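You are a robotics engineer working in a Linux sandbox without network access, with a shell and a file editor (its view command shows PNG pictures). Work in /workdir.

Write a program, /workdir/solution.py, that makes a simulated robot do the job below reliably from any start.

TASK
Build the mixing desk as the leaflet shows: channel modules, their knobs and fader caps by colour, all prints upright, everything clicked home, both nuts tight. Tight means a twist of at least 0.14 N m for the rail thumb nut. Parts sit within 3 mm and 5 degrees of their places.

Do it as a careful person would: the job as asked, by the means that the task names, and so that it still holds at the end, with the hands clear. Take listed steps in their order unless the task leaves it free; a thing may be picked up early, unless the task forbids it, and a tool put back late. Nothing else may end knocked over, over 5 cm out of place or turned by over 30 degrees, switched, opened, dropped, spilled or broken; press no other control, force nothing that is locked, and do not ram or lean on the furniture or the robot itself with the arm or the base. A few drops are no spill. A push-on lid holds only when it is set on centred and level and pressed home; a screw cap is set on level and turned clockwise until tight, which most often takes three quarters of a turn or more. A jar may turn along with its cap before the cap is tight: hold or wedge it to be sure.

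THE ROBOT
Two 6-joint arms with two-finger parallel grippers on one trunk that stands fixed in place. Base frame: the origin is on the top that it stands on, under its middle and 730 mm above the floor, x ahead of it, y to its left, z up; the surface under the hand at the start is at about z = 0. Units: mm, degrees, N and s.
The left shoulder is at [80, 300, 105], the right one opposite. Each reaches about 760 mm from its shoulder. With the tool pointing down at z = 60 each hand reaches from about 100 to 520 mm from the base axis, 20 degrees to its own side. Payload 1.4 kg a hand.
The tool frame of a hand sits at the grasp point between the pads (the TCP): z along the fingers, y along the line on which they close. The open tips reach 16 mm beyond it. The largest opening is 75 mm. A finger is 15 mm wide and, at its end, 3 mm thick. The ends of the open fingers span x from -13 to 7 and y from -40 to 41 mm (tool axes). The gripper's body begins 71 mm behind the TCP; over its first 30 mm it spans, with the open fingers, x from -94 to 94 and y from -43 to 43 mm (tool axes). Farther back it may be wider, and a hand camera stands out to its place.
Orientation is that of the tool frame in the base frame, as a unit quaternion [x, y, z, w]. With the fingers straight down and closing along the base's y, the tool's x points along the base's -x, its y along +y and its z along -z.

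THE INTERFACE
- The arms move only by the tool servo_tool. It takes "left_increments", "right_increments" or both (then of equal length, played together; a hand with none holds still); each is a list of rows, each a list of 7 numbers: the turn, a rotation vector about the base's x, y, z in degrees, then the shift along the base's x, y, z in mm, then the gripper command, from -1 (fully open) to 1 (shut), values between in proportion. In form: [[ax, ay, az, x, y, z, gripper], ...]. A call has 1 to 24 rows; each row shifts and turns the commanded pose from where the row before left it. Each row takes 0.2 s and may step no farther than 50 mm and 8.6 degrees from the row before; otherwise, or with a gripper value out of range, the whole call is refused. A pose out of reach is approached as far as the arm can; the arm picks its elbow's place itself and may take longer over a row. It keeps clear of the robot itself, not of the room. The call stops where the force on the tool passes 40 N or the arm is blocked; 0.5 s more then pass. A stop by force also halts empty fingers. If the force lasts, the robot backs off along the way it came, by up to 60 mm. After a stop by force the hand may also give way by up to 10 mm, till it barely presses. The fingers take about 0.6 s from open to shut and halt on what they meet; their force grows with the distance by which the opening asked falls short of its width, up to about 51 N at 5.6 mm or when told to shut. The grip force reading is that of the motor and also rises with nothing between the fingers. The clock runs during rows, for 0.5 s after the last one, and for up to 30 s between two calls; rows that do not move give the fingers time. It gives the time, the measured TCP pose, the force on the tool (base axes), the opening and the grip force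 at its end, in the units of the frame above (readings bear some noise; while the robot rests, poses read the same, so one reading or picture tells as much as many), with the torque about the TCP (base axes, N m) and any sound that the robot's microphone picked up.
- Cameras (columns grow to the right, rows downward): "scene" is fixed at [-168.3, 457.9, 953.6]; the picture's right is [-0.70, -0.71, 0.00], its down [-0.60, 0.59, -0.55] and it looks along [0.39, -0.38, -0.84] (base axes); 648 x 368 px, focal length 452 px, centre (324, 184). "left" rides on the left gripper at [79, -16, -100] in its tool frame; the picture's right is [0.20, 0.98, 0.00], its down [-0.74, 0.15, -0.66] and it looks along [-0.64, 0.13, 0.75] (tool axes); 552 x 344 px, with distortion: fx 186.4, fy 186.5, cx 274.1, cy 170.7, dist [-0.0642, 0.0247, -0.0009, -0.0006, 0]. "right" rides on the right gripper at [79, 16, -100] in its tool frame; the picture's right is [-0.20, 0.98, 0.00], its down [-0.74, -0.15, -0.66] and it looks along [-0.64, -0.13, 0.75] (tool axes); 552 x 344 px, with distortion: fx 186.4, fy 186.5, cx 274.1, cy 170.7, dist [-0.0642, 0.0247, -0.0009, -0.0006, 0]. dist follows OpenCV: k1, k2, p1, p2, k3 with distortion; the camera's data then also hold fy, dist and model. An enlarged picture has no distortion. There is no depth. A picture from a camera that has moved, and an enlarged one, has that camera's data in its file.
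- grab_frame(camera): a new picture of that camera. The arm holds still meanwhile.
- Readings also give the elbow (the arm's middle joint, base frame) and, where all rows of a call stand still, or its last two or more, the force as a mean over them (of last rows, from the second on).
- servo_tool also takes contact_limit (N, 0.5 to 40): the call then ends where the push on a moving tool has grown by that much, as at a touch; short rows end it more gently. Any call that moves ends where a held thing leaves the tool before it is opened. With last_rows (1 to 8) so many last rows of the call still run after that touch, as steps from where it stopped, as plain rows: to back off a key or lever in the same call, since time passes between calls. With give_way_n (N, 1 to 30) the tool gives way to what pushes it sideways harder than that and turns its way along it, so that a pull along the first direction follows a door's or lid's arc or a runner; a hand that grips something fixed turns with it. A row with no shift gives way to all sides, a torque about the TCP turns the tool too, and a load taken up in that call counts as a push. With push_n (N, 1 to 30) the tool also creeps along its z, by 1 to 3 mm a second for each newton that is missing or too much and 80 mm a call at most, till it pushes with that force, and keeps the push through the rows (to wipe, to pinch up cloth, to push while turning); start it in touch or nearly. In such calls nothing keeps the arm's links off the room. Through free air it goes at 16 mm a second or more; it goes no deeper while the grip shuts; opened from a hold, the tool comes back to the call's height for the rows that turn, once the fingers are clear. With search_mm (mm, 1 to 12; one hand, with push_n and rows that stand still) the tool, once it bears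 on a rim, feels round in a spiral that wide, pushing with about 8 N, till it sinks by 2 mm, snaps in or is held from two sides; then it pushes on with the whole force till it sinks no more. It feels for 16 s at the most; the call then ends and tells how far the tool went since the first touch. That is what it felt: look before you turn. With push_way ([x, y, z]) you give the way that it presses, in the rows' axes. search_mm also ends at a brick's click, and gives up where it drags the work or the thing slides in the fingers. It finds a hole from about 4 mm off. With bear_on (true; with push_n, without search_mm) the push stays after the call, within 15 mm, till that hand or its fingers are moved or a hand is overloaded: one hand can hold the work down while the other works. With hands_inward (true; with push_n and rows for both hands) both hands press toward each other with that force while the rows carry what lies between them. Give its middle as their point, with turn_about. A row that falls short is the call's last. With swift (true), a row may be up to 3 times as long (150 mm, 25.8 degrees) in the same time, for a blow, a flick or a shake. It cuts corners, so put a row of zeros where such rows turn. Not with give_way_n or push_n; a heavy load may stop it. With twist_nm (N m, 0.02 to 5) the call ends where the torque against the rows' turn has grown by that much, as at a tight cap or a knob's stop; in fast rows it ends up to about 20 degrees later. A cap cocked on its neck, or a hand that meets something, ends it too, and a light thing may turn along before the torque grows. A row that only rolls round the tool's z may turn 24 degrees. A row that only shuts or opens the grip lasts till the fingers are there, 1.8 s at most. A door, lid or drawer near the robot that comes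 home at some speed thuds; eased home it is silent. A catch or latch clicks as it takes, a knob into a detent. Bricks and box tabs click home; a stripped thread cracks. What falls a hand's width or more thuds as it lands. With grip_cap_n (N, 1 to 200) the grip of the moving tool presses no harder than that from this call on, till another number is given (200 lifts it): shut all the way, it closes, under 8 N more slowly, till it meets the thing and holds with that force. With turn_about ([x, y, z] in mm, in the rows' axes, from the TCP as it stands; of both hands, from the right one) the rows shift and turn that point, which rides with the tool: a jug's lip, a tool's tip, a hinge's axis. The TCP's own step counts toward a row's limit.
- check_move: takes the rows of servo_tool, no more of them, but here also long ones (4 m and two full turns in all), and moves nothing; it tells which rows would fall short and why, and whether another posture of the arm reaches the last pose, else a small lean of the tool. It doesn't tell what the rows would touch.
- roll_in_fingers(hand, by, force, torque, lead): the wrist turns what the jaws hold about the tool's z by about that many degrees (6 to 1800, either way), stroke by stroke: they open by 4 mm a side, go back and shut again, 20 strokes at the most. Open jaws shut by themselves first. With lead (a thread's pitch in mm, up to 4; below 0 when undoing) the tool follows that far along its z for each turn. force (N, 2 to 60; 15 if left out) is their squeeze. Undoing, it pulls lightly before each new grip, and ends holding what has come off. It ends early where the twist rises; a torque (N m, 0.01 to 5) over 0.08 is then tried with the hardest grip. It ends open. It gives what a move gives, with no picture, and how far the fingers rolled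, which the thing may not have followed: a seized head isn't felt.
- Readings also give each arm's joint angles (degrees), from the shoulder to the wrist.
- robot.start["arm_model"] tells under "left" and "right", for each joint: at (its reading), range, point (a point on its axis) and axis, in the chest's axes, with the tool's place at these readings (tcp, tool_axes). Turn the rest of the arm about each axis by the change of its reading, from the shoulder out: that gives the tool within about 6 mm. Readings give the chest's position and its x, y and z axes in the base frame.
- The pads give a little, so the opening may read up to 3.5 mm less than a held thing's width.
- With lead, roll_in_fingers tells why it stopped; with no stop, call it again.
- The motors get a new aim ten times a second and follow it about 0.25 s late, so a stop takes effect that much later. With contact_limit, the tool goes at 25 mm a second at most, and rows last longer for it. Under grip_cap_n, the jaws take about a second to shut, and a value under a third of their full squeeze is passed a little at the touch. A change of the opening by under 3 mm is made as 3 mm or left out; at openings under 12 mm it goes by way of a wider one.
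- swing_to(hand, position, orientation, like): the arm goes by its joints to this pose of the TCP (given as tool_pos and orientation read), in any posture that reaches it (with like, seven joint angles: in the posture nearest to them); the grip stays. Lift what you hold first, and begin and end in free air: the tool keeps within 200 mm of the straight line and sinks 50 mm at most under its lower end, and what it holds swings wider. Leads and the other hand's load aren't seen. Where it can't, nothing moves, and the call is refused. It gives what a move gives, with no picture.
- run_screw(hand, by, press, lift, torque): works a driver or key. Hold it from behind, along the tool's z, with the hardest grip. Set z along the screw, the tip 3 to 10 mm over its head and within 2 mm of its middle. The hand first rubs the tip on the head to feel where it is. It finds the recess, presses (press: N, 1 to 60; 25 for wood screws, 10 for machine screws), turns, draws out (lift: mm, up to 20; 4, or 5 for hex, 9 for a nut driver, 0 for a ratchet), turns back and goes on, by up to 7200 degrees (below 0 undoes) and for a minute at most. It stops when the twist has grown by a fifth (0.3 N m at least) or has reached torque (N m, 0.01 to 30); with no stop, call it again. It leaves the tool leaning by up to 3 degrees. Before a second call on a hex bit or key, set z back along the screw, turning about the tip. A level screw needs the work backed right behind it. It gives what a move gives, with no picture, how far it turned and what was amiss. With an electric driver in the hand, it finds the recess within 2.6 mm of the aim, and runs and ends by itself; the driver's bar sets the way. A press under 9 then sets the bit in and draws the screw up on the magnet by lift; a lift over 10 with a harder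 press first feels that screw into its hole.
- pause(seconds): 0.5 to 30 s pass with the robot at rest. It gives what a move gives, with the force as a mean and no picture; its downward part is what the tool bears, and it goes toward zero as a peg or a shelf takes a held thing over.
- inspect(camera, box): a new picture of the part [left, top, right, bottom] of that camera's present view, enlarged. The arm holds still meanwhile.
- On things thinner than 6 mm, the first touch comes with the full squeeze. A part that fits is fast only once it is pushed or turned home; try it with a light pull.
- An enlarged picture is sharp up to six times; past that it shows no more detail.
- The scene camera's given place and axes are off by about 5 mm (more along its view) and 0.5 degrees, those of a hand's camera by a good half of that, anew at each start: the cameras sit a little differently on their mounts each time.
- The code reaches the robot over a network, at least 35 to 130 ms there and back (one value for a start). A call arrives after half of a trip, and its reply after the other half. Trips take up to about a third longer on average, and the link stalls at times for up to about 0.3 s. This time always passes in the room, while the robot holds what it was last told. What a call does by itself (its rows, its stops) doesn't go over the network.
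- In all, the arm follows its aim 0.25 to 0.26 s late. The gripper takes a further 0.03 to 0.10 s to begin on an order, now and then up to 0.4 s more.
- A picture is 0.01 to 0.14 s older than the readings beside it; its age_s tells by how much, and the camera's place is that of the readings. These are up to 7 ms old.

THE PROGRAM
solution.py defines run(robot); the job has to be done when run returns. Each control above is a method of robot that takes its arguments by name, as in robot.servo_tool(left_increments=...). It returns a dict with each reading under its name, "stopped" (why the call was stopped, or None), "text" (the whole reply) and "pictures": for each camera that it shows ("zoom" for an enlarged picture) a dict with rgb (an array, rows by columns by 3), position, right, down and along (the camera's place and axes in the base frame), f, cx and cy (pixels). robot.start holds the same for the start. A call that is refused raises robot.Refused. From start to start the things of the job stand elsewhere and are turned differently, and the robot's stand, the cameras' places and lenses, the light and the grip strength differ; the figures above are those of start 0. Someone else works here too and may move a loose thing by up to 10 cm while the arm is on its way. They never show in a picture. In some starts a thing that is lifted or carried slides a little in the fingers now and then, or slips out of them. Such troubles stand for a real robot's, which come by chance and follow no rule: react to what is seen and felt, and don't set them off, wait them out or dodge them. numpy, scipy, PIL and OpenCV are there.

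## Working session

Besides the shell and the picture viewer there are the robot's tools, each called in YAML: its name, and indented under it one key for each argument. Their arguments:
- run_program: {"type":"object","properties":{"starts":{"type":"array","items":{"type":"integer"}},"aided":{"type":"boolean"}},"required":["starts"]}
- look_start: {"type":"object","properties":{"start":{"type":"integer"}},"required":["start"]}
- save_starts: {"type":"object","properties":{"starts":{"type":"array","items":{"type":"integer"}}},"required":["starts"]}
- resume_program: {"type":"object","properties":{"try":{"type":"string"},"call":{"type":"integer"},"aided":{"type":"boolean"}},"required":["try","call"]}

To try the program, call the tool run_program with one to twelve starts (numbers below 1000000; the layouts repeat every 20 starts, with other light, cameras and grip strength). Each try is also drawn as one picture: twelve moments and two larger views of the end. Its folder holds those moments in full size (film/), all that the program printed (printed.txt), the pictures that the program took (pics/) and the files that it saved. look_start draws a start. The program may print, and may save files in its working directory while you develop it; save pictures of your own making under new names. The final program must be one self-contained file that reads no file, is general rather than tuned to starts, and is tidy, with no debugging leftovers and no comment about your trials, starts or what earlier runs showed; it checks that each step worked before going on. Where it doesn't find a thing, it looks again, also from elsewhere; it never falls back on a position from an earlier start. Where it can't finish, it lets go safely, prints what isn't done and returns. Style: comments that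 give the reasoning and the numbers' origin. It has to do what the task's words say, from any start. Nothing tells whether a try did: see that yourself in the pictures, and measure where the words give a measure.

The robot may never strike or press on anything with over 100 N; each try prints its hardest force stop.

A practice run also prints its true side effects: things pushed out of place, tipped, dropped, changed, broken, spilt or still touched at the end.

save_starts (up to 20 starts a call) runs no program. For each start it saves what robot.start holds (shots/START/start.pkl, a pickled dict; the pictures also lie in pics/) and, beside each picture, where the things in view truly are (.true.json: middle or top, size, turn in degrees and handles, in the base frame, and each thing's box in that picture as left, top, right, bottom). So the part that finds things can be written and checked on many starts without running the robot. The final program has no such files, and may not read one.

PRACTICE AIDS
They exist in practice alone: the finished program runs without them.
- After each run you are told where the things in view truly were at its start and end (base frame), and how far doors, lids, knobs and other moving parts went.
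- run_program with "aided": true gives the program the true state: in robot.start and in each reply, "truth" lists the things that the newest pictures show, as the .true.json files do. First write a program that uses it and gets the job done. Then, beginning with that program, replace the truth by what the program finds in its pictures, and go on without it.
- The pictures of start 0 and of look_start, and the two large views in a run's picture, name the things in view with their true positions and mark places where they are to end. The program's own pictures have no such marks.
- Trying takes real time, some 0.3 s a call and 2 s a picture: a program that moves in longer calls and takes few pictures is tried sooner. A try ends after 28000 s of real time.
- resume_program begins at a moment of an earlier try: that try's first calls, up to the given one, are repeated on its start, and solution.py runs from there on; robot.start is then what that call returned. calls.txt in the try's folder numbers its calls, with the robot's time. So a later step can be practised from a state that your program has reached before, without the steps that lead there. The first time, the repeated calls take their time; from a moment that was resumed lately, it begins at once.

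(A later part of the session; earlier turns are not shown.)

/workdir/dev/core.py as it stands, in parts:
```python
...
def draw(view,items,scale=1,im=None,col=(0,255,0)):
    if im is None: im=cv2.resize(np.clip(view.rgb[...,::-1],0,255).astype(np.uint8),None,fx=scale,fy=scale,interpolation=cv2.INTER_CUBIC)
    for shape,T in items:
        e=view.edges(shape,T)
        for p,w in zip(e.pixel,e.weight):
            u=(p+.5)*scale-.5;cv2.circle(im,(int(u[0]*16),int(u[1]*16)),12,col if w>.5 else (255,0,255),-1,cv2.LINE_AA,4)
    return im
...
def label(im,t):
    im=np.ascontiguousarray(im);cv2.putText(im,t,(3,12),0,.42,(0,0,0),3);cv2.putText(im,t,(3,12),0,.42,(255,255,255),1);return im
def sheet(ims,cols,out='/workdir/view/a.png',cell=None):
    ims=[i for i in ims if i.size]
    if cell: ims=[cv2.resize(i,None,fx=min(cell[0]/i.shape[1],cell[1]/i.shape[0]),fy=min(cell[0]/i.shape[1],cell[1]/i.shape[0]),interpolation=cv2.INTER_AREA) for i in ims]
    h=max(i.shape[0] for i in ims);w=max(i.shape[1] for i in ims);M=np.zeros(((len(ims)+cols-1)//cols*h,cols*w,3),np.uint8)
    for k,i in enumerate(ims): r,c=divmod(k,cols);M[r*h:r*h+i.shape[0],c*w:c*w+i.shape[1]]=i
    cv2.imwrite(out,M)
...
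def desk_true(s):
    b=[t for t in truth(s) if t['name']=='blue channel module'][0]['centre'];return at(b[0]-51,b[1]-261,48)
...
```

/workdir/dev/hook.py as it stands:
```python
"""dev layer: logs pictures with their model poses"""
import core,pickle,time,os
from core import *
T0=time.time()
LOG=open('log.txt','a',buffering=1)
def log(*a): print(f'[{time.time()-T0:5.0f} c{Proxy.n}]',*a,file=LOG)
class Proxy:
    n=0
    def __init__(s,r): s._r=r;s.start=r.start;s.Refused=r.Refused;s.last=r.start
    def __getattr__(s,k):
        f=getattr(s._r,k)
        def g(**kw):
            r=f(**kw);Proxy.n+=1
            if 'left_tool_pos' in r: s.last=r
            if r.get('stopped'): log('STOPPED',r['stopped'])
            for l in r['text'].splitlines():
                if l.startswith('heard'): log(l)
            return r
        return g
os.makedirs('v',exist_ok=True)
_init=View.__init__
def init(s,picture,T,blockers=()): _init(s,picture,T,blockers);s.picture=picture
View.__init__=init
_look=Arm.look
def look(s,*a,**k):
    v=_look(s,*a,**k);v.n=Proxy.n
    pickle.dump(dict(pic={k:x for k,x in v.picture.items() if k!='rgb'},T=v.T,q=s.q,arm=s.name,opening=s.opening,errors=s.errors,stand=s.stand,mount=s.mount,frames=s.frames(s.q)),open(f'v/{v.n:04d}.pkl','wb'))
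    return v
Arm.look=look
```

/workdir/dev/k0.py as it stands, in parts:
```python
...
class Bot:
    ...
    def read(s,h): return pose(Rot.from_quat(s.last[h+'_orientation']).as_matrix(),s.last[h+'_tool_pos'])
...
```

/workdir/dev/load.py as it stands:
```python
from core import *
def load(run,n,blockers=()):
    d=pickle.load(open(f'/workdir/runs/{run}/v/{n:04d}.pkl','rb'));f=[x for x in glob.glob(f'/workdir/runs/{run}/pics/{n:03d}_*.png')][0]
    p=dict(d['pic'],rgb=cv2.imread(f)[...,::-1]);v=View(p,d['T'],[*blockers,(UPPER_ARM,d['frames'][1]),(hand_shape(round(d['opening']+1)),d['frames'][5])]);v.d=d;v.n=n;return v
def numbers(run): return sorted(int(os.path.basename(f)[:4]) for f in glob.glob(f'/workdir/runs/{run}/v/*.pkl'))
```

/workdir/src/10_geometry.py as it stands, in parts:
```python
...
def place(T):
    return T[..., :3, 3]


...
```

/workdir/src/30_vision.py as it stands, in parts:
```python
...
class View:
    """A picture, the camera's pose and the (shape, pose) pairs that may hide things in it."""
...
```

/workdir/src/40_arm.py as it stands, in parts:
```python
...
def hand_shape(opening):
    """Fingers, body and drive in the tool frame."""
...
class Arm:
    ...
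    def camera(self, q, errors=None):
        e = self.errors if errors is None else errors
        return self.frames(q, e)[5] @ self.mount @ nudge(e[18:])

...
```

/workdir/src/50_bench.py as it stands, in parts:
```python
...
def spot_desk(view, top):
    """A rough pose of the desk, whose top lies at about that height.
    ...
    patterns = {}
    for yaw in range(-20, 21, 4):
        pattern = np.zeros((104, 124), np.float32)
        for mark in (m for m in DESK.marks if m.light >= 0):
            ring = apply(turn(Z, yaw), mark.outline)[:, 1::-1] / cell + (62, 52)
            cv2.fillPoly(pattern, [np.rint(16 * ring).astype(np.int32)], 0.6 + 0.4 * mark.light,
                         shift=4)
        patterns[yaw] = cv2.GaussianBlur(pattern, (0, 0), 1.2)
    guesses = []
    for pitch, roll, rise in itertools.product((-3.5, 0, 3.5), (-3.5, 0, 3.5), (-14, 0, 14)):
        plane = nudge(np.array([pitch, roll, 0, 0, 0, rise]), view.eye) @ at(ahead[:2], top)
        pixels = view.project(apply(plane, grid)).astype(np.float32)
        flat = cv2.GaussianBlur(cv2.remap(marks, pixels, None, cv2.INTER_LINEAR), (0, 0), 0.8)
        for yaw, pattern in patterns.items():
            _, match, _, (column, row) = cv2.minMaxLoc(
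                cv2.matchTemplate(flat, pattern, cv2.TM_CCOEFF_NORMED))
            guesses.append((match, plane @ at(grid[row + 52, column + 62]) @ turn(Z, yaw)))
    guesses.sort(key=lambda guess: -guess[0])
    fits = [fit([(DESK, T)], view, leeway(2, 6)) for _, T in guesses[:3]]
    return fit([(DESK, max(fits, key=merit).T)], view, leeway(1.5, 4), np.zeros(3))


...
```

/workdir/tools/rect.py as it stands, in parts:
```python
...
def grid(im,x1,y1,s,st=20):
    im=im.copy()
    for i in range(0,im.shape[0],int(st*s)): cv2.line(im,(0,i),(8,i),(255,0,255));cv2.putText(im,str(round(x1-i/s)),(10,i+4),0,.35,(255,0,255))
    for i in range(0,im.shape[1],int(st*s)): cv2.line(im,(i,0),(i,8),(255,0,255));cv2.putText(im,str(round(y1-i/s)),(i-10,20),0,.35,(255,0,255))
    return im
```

```bash
cd /workdir && python3 - <<'E'
import sys;sys.path.insert(0,'/workdir/dev')
from core import *
ims=[]
for s in range(0,20,2):
  class Rb: start=pickle.load(open(f'/workdir/shots/{s}/start.pkl','rb'))
  for h in ('left','right'):
    a=Arm(Rb,h);v=View(Rb.start['pictures'][h],a.camera(a.q));f=spot_desk(v,48);print(s,h,place(f.T)-place(desk_true(s)),round(f.score,2),round(f.length));ims.append(draw(v,[(DESK,f.T)],.7))
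sheet(ims,5)
E
```

```text
0 left [-205.68  125.75  -15.66] 0.0 0
0 right [-203.17 -161.95  -32.4 ] 0.0 0
2 left [-188.4   130.4    -8.77] 0.0 0
2 right [-198.83  -29.02  -34.04] 0.0 0
4 left [-193.06   45.3    -9.87] 0.0 0
4 right [-227.5  -261.87  -27.71] 0.0 0
6 left [-199.71  203.56  -13.95] 0.0 0
6 right [-189.83    0.81  -35.44] 0.0 0
8 left [-197.75  185.17  -12.69] 0.0 0
8 right [-225.23 -163.26  -27.46] 0.0 0
10 left [-212.9   363.24  -18.37] 0.0 0
10 right [-440.17 -287.86  -27.71] 0.0 0
12 left [-153.29  168.54  -17.98] 0.34 59
12 right [-158.79 -228.99  -31.64] 0.0 0
14 left [-175.41  322.76    5.99] 0.3 29
14 right [-460.91 -180.18  -28.72] 0.0 0
16 left [-178.66   89.7    -5.67] 0.0 0
16 right [-204.94  -66.83  -32.19] 0.0 0
18 left [-223.06  297.83  -21.09] 0.0 0
18 right [-236.49 -235.79  -23.7 ] 0.0 0
```

View /workdir/view/a.png

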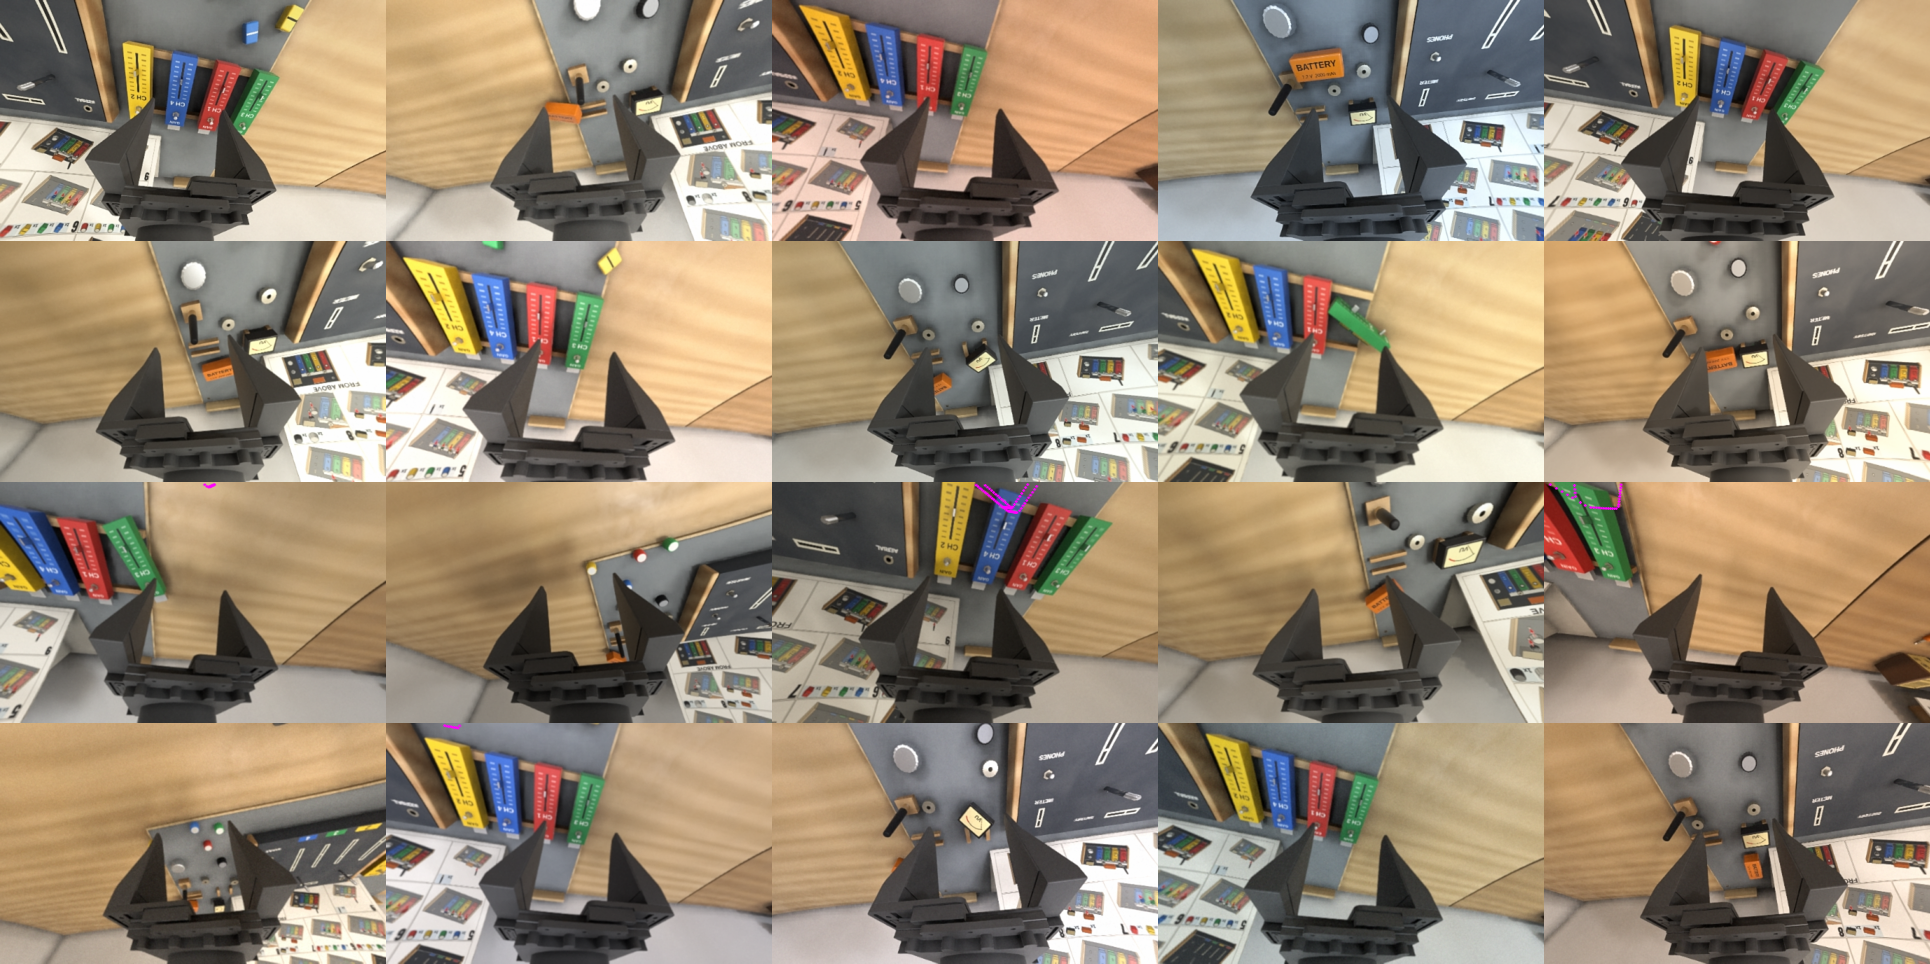

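```bash
cd /workdir && python3 - <<'E'
s=open('/workdir/src/50_bench.py').read()
s=s.replace("""    guesses = []
    for pitch""","""    # Some grain keeps blank stretches from matching by chance.
    grain = np.random.default_rng(0).uniform(0, 8, grid.shape[:2]).astype(np.float32)
    guesses = []
    for pitch""")
s=s.replace("cv2.matchTemplate(flat, pattern","cv2.matchTemplate(flat + grain, pattern")
open('/workdir/src/50_bench.py','w').write(s)
E
```

```text
(no output)
```

run_program:
  starts: [14,9,7,3]

```text
start 14: the program ran to its end; ended at 117 s after 63 calls; force stops 0; side effects: none; picture: runs/015_start14/film.png
truly, at the start (base frame, mm): module clamp rail middle [174.0, -44.0, 10.0], turned 87.0 degrees; red channel module middle [429.0, 46.0, 34.0], turned -90.0 degrees; red channel knob middle [273.0, -513.0, 19.0], turned -90.0 degrees; red fader cap middle [304.0, -66.0, 18.0], turned 179.0 degrees; green channel module middle [429.0, 107.0, 34.0], turned -90.0 degrees; yellow channel module middle [429.0, -76.0, 34.0], turned -90.0 degrees; green channel knob middle [234.0, -486.0, 19.0], turned 59.0 degrees; green fader cap middle [270.0, -12.0, 18.0], turned 157.0 degrees; yellow fader cap middle [317.0, 84.0, 18.0], turned 176.0 degrees; blue channel module middle [429.0, -15.0, 34.0], turned -90.0 degrees; blue channel knob middle [221.0, -532.0, 19.0], turned -149.0 degrees; blue fader cap middle [253.0, 68.0, 18.0], turned 45.0 degrees; yellow channel knob middle [244.0, -627.0, 19.0], turned -152.0 degrees; rail thumb nut middle [431.0, -453.0, 18.0], turned -161.0 degrees; rail thumb nut middle [403.0, -535.0, 18.0], turned -90.0 degrees; level meter module middle [557.0, -508.0, 27.0], turned -5.0 degrees
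truly, at the end (base frame, mm): module clamp rail middle [174.0, -44.0, 10.0], turned 87.0 degrees; red channel module middle [429.0, 46.0, 34.0], turned -90.0 degrees; red channel knob middle [273.0, -513.0, 19.0], turned -90.0 degrees; red fader cap middle [304.0, -66.0, 18.0], turned 179.0 degrees; green channel module middle [429.0, 107.0, 34.0], turned -90.0 degrees; yellow channel module middle [429.0, -76.0, 34.0], turned -90.0 degrees; green channel knob middle [234.0, -486.0, 19.0], turned 59.0 degrees; green fader cap middle [270.0, -12.0, 18.0], turned 157.0 degrees; yellow fader cap middle [317.0, 84.0, 18.0], turned 176.0 degrees; blue channel module middle [429.0, -15.0, 34.0], turned -90.0 degrees; blue fader cap middle [253.0, 68.0, 18.0], turned 45.0 degrees; yellow channel knob middle [244.0, -627.0, 19.0], turned -152.0 degrees; rail thumb nut middle [431.0, -453.0, 18.0], turned -161.0 degrees; rail thumb nut middle [403.0, -535.0, 18.0], turned -90.0 degrees; level meter module middle [557.0, -508.0, 27.0], turned -5.0 degrees; plug-in battery pack middle [518.0, -614.0, 29.0], turned 73.0 degrees
ok 131 8

start 9: the program ran to its end; ended at 104 s after 60 calls; force stops 0; side effects: none; picture: runs/015_start9/film.png
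truly, at the start (base frame, mm): module clamp rail middle [193.0, 60.0, 10.0], turned -87.0 degrees; red channel module middle [429.0, 446.0, 34.0], turned -90.0 degrees; red channel knob middle [193.0, -121.0, 9.0], turned 94.0 degrees; red fader cap middle [322.0, 308.0, 18.0], turned 113.0 degrees; green channel module middle [407.0, 544.0, 25.0], turned 90.0 degrees; yellow channel module middle [429.0, 324.0, 34.0], turned -90.0 degrees; green fader cap middle [308.0, 394.0, 18.0], turned -21.0 degrees; yellow fader cap middle [199.0, 466.0, 14.0], turned 43.0 degrees; blue channel module middle [429.0, 385.0, 34.0], turned -90.0 degrees; blue channel knob middle [228.0, -149.0, 19.0], turned 101.0 degrees; blue fader cap middle [229.0, 415.0, 18.0], turned 38.0 degrees; yellow channel knob middle [239.0, -198.0, 19.0], turned -88.0 degrees; rail thumb nut middle [403.0, -75.0, 18.0], turned -90.0 degrees; rail thumb nut middle [380.0, -115.0, 18.0], turned -83.0 degrees; level meter module middle [483.0, -83.0, 29.0], turned -90.0 degrees; plug-in battery pack middle [558.0, -136.0, 29.0], turned 130.0 degrees
truly, at the end (base frame, mm): module clamp rail middle [193.0, 60.0, 10.0], turned -87.0 degrees; red channel module middle [429.0, 446.0, 34.0], turned -90.0 degrees; red channel knob middle [193.0, -121.0, 9.0], turned 94.0 degrees; red fader cap middle [322.0, 308.0, 18.0], turned 113.0 degrees; green channel module middle [407.0, 544.0, 25.0], turned 90.0 degrees; yellow channel module middle [429.0, 324.0, 34.0], turned -90.0 degrees; green channel knob middle [260.0, -51.0, 19.0], turned -67.0 degrees; green fader cap middle [308.0, 394.0, 18.0], turned -21.0 degrees; yellow fader cap middle [199.0, 466.0, 14.0], turned 43.0 degrees; blue channel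 module middle [429.0, 385.0, 34.0], turned -90.0 degrees; blue channel knob middle [228.0, -149.0, 19.0], turned 101.0 degrees; blue fader cap middle [229.0, 415.0, 18.0], turned 38.0 degrees; yellow channel knob middle [239.0, -198.0, 19.0], turned -88.0 degrees; rail thumb nut middle [403.0, -75.0, 18.0], turned -90.0 degrees; rail thumb nut middle [380.0, -115.0, 18.0], turned -83.0 degrees; level meter module middle [483.0, -83.0, 29.0], turned -90.0 degrees
ok 120 7

start 7: the program ran to its end; ended at 107 s after 62 calls; force stops 0; side effects: none; picture: runs/015_start7/film.png
truly, at the start (base frame, mm): module clamp rail middle [129.0, 89.0, 17.0], turned -122.0 degrees; red channel module middle [379.0, 396.0, 34.0], turned -90.0 degrees; red channel knob middle [161.0, -160.0, 19.0], turned 45.0 degrees; red fader cap middle [148.0, 211.0, 14.0], turned -75.0 degrees; green channel module middle [379.0, 457.0, 34.0], turned -90.0 degrees; yellow channel module middle [379.0, 274.0, 34.0], turned -90.0 degrees; green channel knob middle [142.0, -71.0, 9.0], turned -89.0 degrees; green fader cap middle [265.0, 314.0, 18.0], turned 37.0 degrees; yellow fader cap middle [244.0, 488.0, 14.0], turned -26.0 degrees; blue channel module middle [379.0, 335.0, 34.0], turned -90.0 degrees; blue channel knob middle [215.0, -178.0, 19.0], turned -142.0 degrees; blue fader cap middle [213.0, 404.0, 18.0], turned 34.0 degrees; yellow channel knob middle [165.0, -257.0, 19.0], turned -20.0 degrees; rail thumb nut middle [395.0, -122.0, 18.0], turned 128.0 degrees; rail thumb nut middle [388.0, -164.0, 18.0], turned 160.0 degrees; level meter module middle [477.0, -148.0, 25.0], turned 173.0 degrees
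truly, at the end (base frame, mm): module clamp rail middle [129.0, 89.0, 17.0], turned -122.0 degrees; red channel module middle [379.0, 396.0, 34.0], turned -90.0 degrees; red channel knob middle [161.0, -160.0, 19.0], turned 45.0 degrees; red fader cap middle [148.0, 211.0, 14.0], turned -75.0 degrees; green channel module middle [379.0, 457.0, 34.0], turned -90.0 degrees; yellow channel module middle [379.0, 274.0, 34.0], turned -90.0 degrees; green channel knob middle [142.0, -71.0, 9.0], turned -89.0 degrees; green fader cap middle [265.0, 314.0, 18.0], turned 37.0 degrees; blue channel module middle [379.0, 335.0, 34.0], turned -90.0 degrees; blue channel knob middle [215.0, -178.0, 19.0], turned -142.0 degrees; yellow channel knob middle [165.0, -257.0, 19.0], turned -20.0 degrees; rail thumb nut middle [395.0, -122.0, 18.0], turned 128.0 degrees; rail thumb nut middle [388.0, -164.0, 18.0], turned 160.0 degrees; level meter module middle [477.0, -148.0, 25.0], turned 173.0 degrees; plug-in battery pack middle [500.0, -264.0, 29.0], turned -127.0 degrees; stub aerial middle [353.0, -245.0, 59.0], turned -90.0 degrees
ok 125 9

start 3: the program ran to its end; ended at 103 s after 59 calls; force stops 0; side effects: none; picture: runs/015_start3/film.png
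truly, at the start (base frame, mm): module clamp rail middle [139.0, -91.0, 10.0], turned -69.0 degrees; red channel module middle [429.0, 246.0, 34.0], turned -90.0 degrees; red channel knob middle [273.0, -313.0, 19.0], turned -90.0 degrees; red fader cap middle [271.0, 114.0, 18.0], turned -17.0 degrees; green channel module middle [406.0, 335.0, 26.0], turned 90.0 degrees; yellow channel module middle [429.0, 124.0, 34.0], turned -90.0 degrees; green channel knob middle [233.0, -263.0, 19.0], turned -116.0 degrees; green fader cap middle [316.0, 174.0, 18.0], turned 153.0 degrees; yellow fader cap middle [293.0, 307.0, 18.0], turned -95.0 degrees; blue channel module middle [429.0, 185.0, 34.0], turned -90.0 degrees; blue channel knob middle [189.0, -354.0, 9.0], turned 90.0 degrees; blue fader cap middle [233.0, 289.0, 18.0], turned -107.0 degrees; yellow channel knob middle [213.0, -411.0, 19.0], turned 47.0 degrees; rail thumb nut middle [403.0, -275.0, 18.0], turned -90.0 degrees; rail thumb nut middle [403.0, -335.0, 18.0], turned -90.0 degrees; level meter module middle [483.0, -283.0, 29.0], turned -90.0 degrees
truly, at the end (base frame, mm): module clamp rail middle [139.0, -91.0, 10.0], turned -69.0 degrees; red channel module middle [429.0, 246.0, 34.0], turned -90.0 degrees; red channel knob middle [273.0, -313.0, 19.0], turned -90.0 degrees; red fader cap middle [271.0, 114.0, 18.0], turned -17.0 degrees; green channel module middle [406.0, 335.0, 26.0], turned 90.0 degrees; yellow channel module middle [429.0, 124.0, 34.0], turned -90.0 degrees; green channel knob middle [233.0, -263.0, 19.0], turned -116.0 degrees; green fader cap middle [316.0, 174.0, 18.0], turned 153.0 degrees; yellow fader cap middle [293.0, 307.0, 18.0], turned -95.0 degrees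; blue channel module middle [429.0, 185.0, 34.0], turned -90.0 degrees; blue channel knob middle [189.0, -354.0, 9.0], turned 90.0 degrees; blue fader cap middle [233.0, 289.0, 18.0], turned -107.0 degrees; yellow channel knob middle [213.0, -411.0, 19.0], turned 47.0 degrees; rail thumb nut middle [403.0, -275.0, 18.0], turned -90.0 degrees; rail thumb nut middle [403.0, -335.0, 18.0], turned -90.0 degrees; level meter module middle [483.0, -283.0, 29.0], turned -90.0 degrees
ok 116 8
```

```bash
cd /workdir && cat runs/015_start14/log.txt; grep -A1 -h '^\[.*\] \[' runs/015_start{9,7,3}/log.txt; grep -h desk runs/015_start{9,7,3}/log.txt | awk '{print $(NF>0?0:0)}' | cut -c1-100 | awk 'NR%8==0||NR%8==7'; python3 - <<'E'
import sys;sys.path.insert(0,'/workdir/dev')
from load import *
ims=[]
for run in ('015_start14','015_start9'):
  for n in numbers(run)[::2][:15]:
    v=load(run,n);ims.append(label(draw(v,[(DESK,HERE),(FURNITURE,HERE)],.7),f'{run} {n}'))
sheet(ims,5)
E
```

```text
[   17 c8] stand [-330.47  563.58   57.  ]
[   25 c11] left 11 desk 0.88 1994 [ -1.75  -1.99  -1.88  -9.03 -20.1   10.71] q [-51.  46.  40.  60.   4. -97.]
[   31 c14] left 14 desk 0.87 2455 [ 0.37  0.03 -0.18 -0.24 -5.76  3.71] q [-76.  45.  43.  72. -20. 104.]
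[   33 c16] left 16 desk 0.91 2511 [-0.2  -0.38  0.06  0.54 -0.75  0.69] q [-65.  21.  75.  46.  -3. 109.]
[   38 c18] left 18 desk 0.89 2531 [-0.47 -0.04  0.21 -0.99 -1.38  0.39] q [-51.  42.  39.  74.  35.  70.]
[   42 c20] left 20 desk 0.9 2605 [ 0.23  0.19  0.18  1.99  2.05 -0.72] q [-80.  33.  67.  55. -33.  85.]
[   50 c23] left 23 desk 0.88 2387 [-0.1   0.18  0.01 -0.   -0.21  0.22] q [-52.  38.  51.  75.  28. -95.]
[   53 c25] left 25 desk 0.88 2575 [ 0.18  0.01 -0.03 -1.48 -0.54 -1.43] q [-69.  43.  49.  51. -25. -68.]
[   56 c27] left 27 desk 0.88 2724 [-0.01 -0.07 -0.04 -0.64 -0.88 -0.01] q [-58.  23.  75.  49.   4. -63.]
[   56 c27] [-0.   -0.35  0.32  2.14  0.14 -2.7   0.   -0.09  0.04  0.19  0.13  0.07  0.84 -0.64 -0.42 19.77 13.76 -5.55 -0.15 -0.03 -0.1  -0.26  1.77 -2.13] 
 [0.1  0.69 0.58 0.54 0.13 0.48 0.3  0.23 0.26 0.24 0.2  0.13 0.45 0.27 0.17 1.53 1.96 3.48 0.07 0.3  0.35 1.02 0.91 0.82]
[   59 c29] wide 29 0.5810441815975081
[   62 c31] wide 31 0.48867573286619637
[   65 c33] wide 33 0.45266408938687064
[   69 c35] wide 35 0.342096477413817
[   80 c39] right 39 desk 0.89 2487 [ -1.57  -1.2    0.06  -4.2  -19.27  -2.6 ] q [-18.   7.  98.  81. -27.  47.]
[   89 c42] right 42 desk 0.85 2409 [ 3.12 -1.08  0.42 -8.62 15.7  -1.85] q [  44.  -16.  122.   49.   35. -111.]
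[   93 c44] right 44 desk 0.88 2288 [-0.4   0.08 -0.01  1.56 -2.44  2.08] q [ 23.  25.  63.  81.  15. -77.]
[  101 c47] right 47 desk 0.88 2134 [-0.56  0.04 -0.31  2.83 -7.11  3.61] q [ 25. -16. 101.  69.  34. 108.]
[  104 c49] right 49 desk 0.89 2047 [ 0.02 -0.19  0.33  0.58  0.61  0.14] q [-25. -25. 121.  50. -14.  92.]
[  108 c51] right 51 desk 0.89 2262 [-0.4  -0.01  0.1   0.97 -0.49 -0.48] q [-10.  18.  70.  82.   6. 106.]
[  112 c53] right 53 desk 0.89 2363 [ 0.24  0.13  0.09  0.07  0.59 -0.1 ] q [ -6. -12. 103.  85.  -7. 107.]
[  115 c55] right 55 desk 0.89 2566 [ 0.05  0.19  0.05  0.15 -0.29 -0.55] q [-29.  -8. 117.  61. -31.  92.]
[  115 c55] [-0.    0.58  0.42  2.26 -0.92 -0.92  0.    0.14  0.1   0.35  0.38 -0.06 -0.17 -1.19 -0.69 18.09 12.12 -3.07  0.14  0.07  0.18 -1.65 -2.45 -3.53] 
 [0.1  0.35 0.46 0.34 0.1  0.47 0.3  0.24 0.26 0.2  0.19 0.18 0.14 0.31 0.18 0.88 0.93 1.86 0.11 0.3  0.35 1.08 0.78 0.78]
[  119 c57] wide 57 0.5986559875805172
[  123 c59] wide 59 0.510466915693004
[  127 c61] wide 61 0.42284478959003513
[  131 c63] wide 63 0.35741640736917646
[   46 c24] [ -0.     0.14  -0.65   3.42  -1.86  -1.57   0.     0.22   0.06   0.3    0.19   0.     0.04  -0.55  -1.4   16.01 -11.98  -6.57   0.04  -0.1    0.    -1.12  -1.53  -1.36] 
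 [0.1  0.41 0.42 0.32 0.09 0.47 0.3  0.2  0.26 0.2  0.19 0.13 0.21 0.32 0.16 0.95 0.87 1.71 0.09 0.3  0.35 1.04 0.76 0.77]
--
[  103 c52] [ -0.    -0.07   0.17  -0.9   -0.9   -0.55   0.    -0.04  -0.05   0.1    0.12   0.04  -0.65  -0.55  -1.11  -8.14 -11.49  -0.87  -0.06  -0.2   -0.24   0.19   0.01  -3.57] 
 [0.1  0.77 0.55 0.36 0.16 0.47 0.3  0.25 0.27 0.23 0.18 0.13 0.5  0.37 0.17 1.59 1.57 2.4  0.09 0.3  0.35 1.06 0.8  0.78]
--
[   46 c24] [ 0.    0.24 -0.52 -0.48  0.09  1.25  0.    0.13 -0.05  0.16  0.18  0.05  0.1  -0.41  1.61 -7.6  -2.81 -4.69  0.07  0.1   0.23 -0.6  -2.03 -1.7 ] 
 [0.1  0.49 0.52 0.42 0.11 0.47 0.3  0.23 0.25 0.19 0.19 0.17 0.29 0.33 0.17 0.95 0.95 2.24 0.12 0.3  0.35 1.04 0.78 0.73]
--
[  109 c54] [ 0.    0.21  0.05 -0.75 -2.88 -4.44  0.    0.22  0.08  0.07  0.14 -0.06 -0.68 -0.29  0.72  9.24 -4.09  3.22  0.37  0.16  0.12 -1.51  0.2  -4.3 ] 
 [0.1  0.56 0.5  0.37 0.09 0.48 0.3  0.23 0.27 0.25 0.19 0.16 0.35 0.29 0.18 1.49 1.15 2.13 0.09 0.3  0.35 1.06 0.97 0.78]
--
[   43 c24] [-0.   -0.2  -0.29 -1.27 -0.06 -1.64  0.    0.07 -0.04  0.1   0.01  0.09  0.53  0.01 -1.52 -7.45 12.68 -0.95  0.03  0.1   0.02 -0.19  1.71  3.03] 
 [0.1  0.65 0.52 0.31 0.13 0.48 0.3  0.24 0.26 0.24 0.19 0.14 0.4  0.34 0.18 1.25 1.4  1.93 0.08 0.3  0.35 1.01 0.81 0.74]
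--
[  101 c51] [ -0.    -0.44   0.25   1.82  -3.44   3.19   0.     0.28   0.08   0.15   0.2   -0.02  -0.58  -0.32  -2.37 -10.57   3.94  -3.31  -0.22   0.26   0.23   0.69  -1.4   -4.3 ] 
 [0.1  0.55 0.46 0.36 0.12 0.48 0.3  0.24 0.26 0.19 0.21 0.14 0.31 0.4  0.18 1.14 1.16 2.05 0.09 0.3  0.35 1.05 0.74 0.81]
[   42 c22] left 22 desk 0.9 2495 [-0.15  0.03  0.15  0.44  1.44 -1.1 ] q [ -50.  -21.  105.   69.  
[   46 c24] left 24 desk 0.88 1934 [-0.37 -0.11 -0.16  0.23 -1.74  0.6 ] q [-17.  42.  43.  79.  30.
[  101 c50] right 50 desk 0.88 2395 [ 0.21 -0.1   0.26 -0.24  0.27 -0.42] q [49. 36. 37. 77. -1. 90.
[  103 c52] right 52 desk 0.91 2455 [ 0.16  0.11 -0.19  0.54 -0.63  0.5 ] q [ 47.  34.  53.  76. -22
[   42 c22] left 22 desk 0.91 2378 [ 0.36 -0.04 -0.06 -0.76  0.96  0.48] q [-15.  25.  77.  78.  30.
[   46 c24] left 24 desk 0.92 1974 [ 0.15  0.06 -0.36 -0.78 -0.88 -0.13] q [-20. -20. 127.  53.  35.
[  106 c52] right 52 desk 0.91 2698 [ 0.17  0.08 -0.13  0.5  -0.48  0.7 ] q [ 31.  10.  89.  65. -34
[  109 c54] right 54 desk 0.87 1947 [ 0.05 -0.12  0.06 -1.03  0.62  0.14] q [ 42.   8.  79.  69.  -1
[   40 c22] left 22 desk 0.89 2230 [ 0.04  0.04 -0.09 -1.39 -0.87  0.21] q [-36.  27.  67.  76.  28.
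[   43 c24] left 24 desk 0.88 2494 [ 0.06 -0.11 -0.03 -0.19 -0.24  0.36] q [ -50.   15.   81.   52. 
[   97 c49] right 49 desk 0.93 2104 [-0.19  0.02  0.19 -0.26  0.5  -0.05] q [ 35.  32.  50.  84.   1
[  101 c51] right 51 desk 0.92 2475 [-0.29  0.18  0.13  0.39 -0.13  0.15] q [  34.  -19.  107.   51.Traceback (most recent call last):
  File "<stdin>", line 6, in <module>
  File "/workdir/dev/load.py", line 3, in load
    d=pickle.load(open(f'/workdir/runs/{run}/v/{n:04d}.pkl','rb'));f=[x for x in glob.glob(f'/workdir/runs/{run}/pics/{n:03d}_*.png')][0]
                                                                     ~~~~~~~~~~~~~~~~~~~~~~~~~~~~~~~~~~~~~~~~~~~~~~~~~~~~~~~~~~~~~~~~~^^^
IndexError: list index out of range
```

View /workdir/view/a.png

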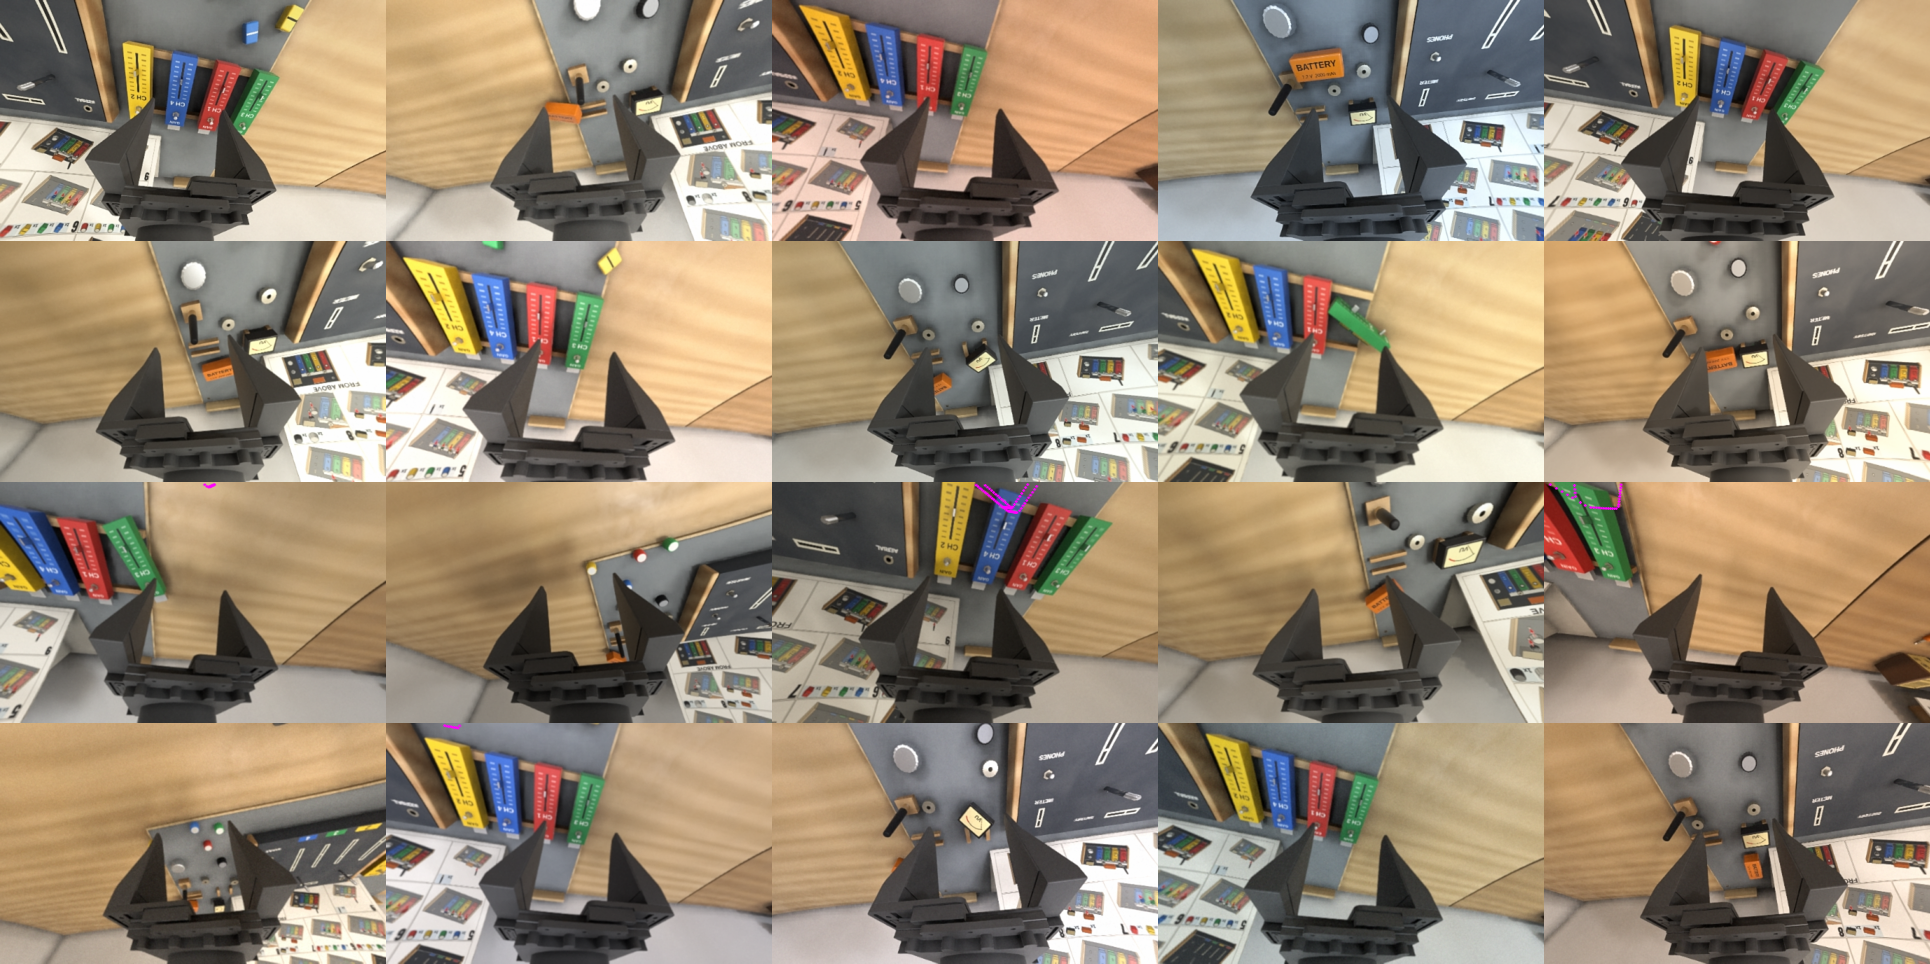

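```bash
cd /workdir && ls runs/015_start14/pics | tr '\n' ' '; ls runs/015_start14/v | tr '\n' ' '; du -sh runs; df -h . | tail -1
```

```text
000_left.json 000_left.png 000_right.json 000_right.png 000_scene.json 000_scene.png 005_left.json 005_left.png 009_right.json 009_right.png 014_zoom.json 014_zoom.png 018_zoom.json 018_zoom.png 020_zoom.json 020_zoom.png 023_zoom.json 023_zoom.png 025_zoom.json 025_zoom.png 029_zoom.json 029_zoom.png 031_zoom.json 031_zoom.png 034_zoom.json 034_zoom.png 036_left.json 036_left.png 039_left.json 039_left.png 041_left.json 041_left.png 044_left.json 044_left.png 049_zoom.json 049_zoom.png 053_zoom.json 053_zoom.png 056_zoom.json 056_zoom.png 060_zoom.json 060_zoom.png 062_zoom.json 062_zoom.png 065_zoom.json 065_zoom.png 067_zoom.json 067_zoom.png 069_zoom.json 069_zoom.png 072_right.json 072_right.png 074_right.json 074_right.png 077_right.json 077_right.png 079_right.json 079_right.png 0004.pkl 0007.pkl 0011.pkl 0014.pkl 0016.pkl 0018.pkl 0020.pkl 0023.pkl 0025.pkl 0027.pkl 0029.pkl 0031.pkl 0033.pkl 0035.pkl 0039.pkl 0042.pkl 0044.pkl 0047.pkl 0049.pkl 0051.pkl 0053.pkl 0055.pkl 0057.pkl 0059.pkl 0061.pkl 0063.pkl 376M	runs
/dev/vda        252G  2.0G   80G   3% /
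```

```bash
cd /workdir && head -12 runs/015_start14/calls.txt | tr '\n' ';'; wc -l runs/015_start14/calls.txt; cat > dev/load.py <<'E'
from core import *
def numbers(run): return sorted(int(os.path.basename(f)[:4]) for f in glob.glob(f'/workdir/runs/{run}/v/*.pkl'))
def load(run,n,blockers=()):
    d=pickle.load(open(f'/workdir/runs/{run}/v/{n:04d}.pkl','rb'))
    if 'png' in d: im=cv2.imdecode(d['png'],1)
    else: im=cv2.imread([x for x in sorted(glob.glob(f'/workdir/runs/{run}/pics/*.png')) if '/000_' not in x][numbers(run).index(n)])
    p=dict(d['pic'],rgb=im[...,::-1]);v=View(p,d['T'],[*blockers,(UPPER_ARM,d['frames'][1]),(hand_shape(round(d['opening']+1)),d['frames'][5])]);v.d=d;v.n=n;v.picture=p;return v
E
sed -i "s/pickle.dump(dict(pic=/pickle.dump(dict(png=cv2.imencode('.png',v.picture['rgb'][...,::-1])[1],pic=/" dev/hook.py
python3 - <<'E'
import sys;sys.path.insert(0,'/workdir/dev')
from load import *
ims=[]
for run in ('015_start14','015_start9','015_start3'):
  for n in [n for n in numbers(run)[3:] if 'dist' in load(run,n).picture][:8]:
    v=load(run,n);ims.append(label(draw(v,[(DESK,HERE),(FURNITURE,HERE)],.85),f'{run} {n}'))
sheet(ims,4)
E
```

```text
1 1.9 s servo_tool;2 4.7 s servo_tool;3 6.5 s servo_tool;4 6.7 s grab_frame;5 11.4 s servo_tool;6 14.8 s servo_tool;7 14.9 s grab_frame;8 19.4 s servo_tool;9 25.0 s servo_tool;10 28.2 s servo_tool;11 28.3 s inspect;12 34.7 s servo_tool;63 runs/015_start14/calls.txt
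```

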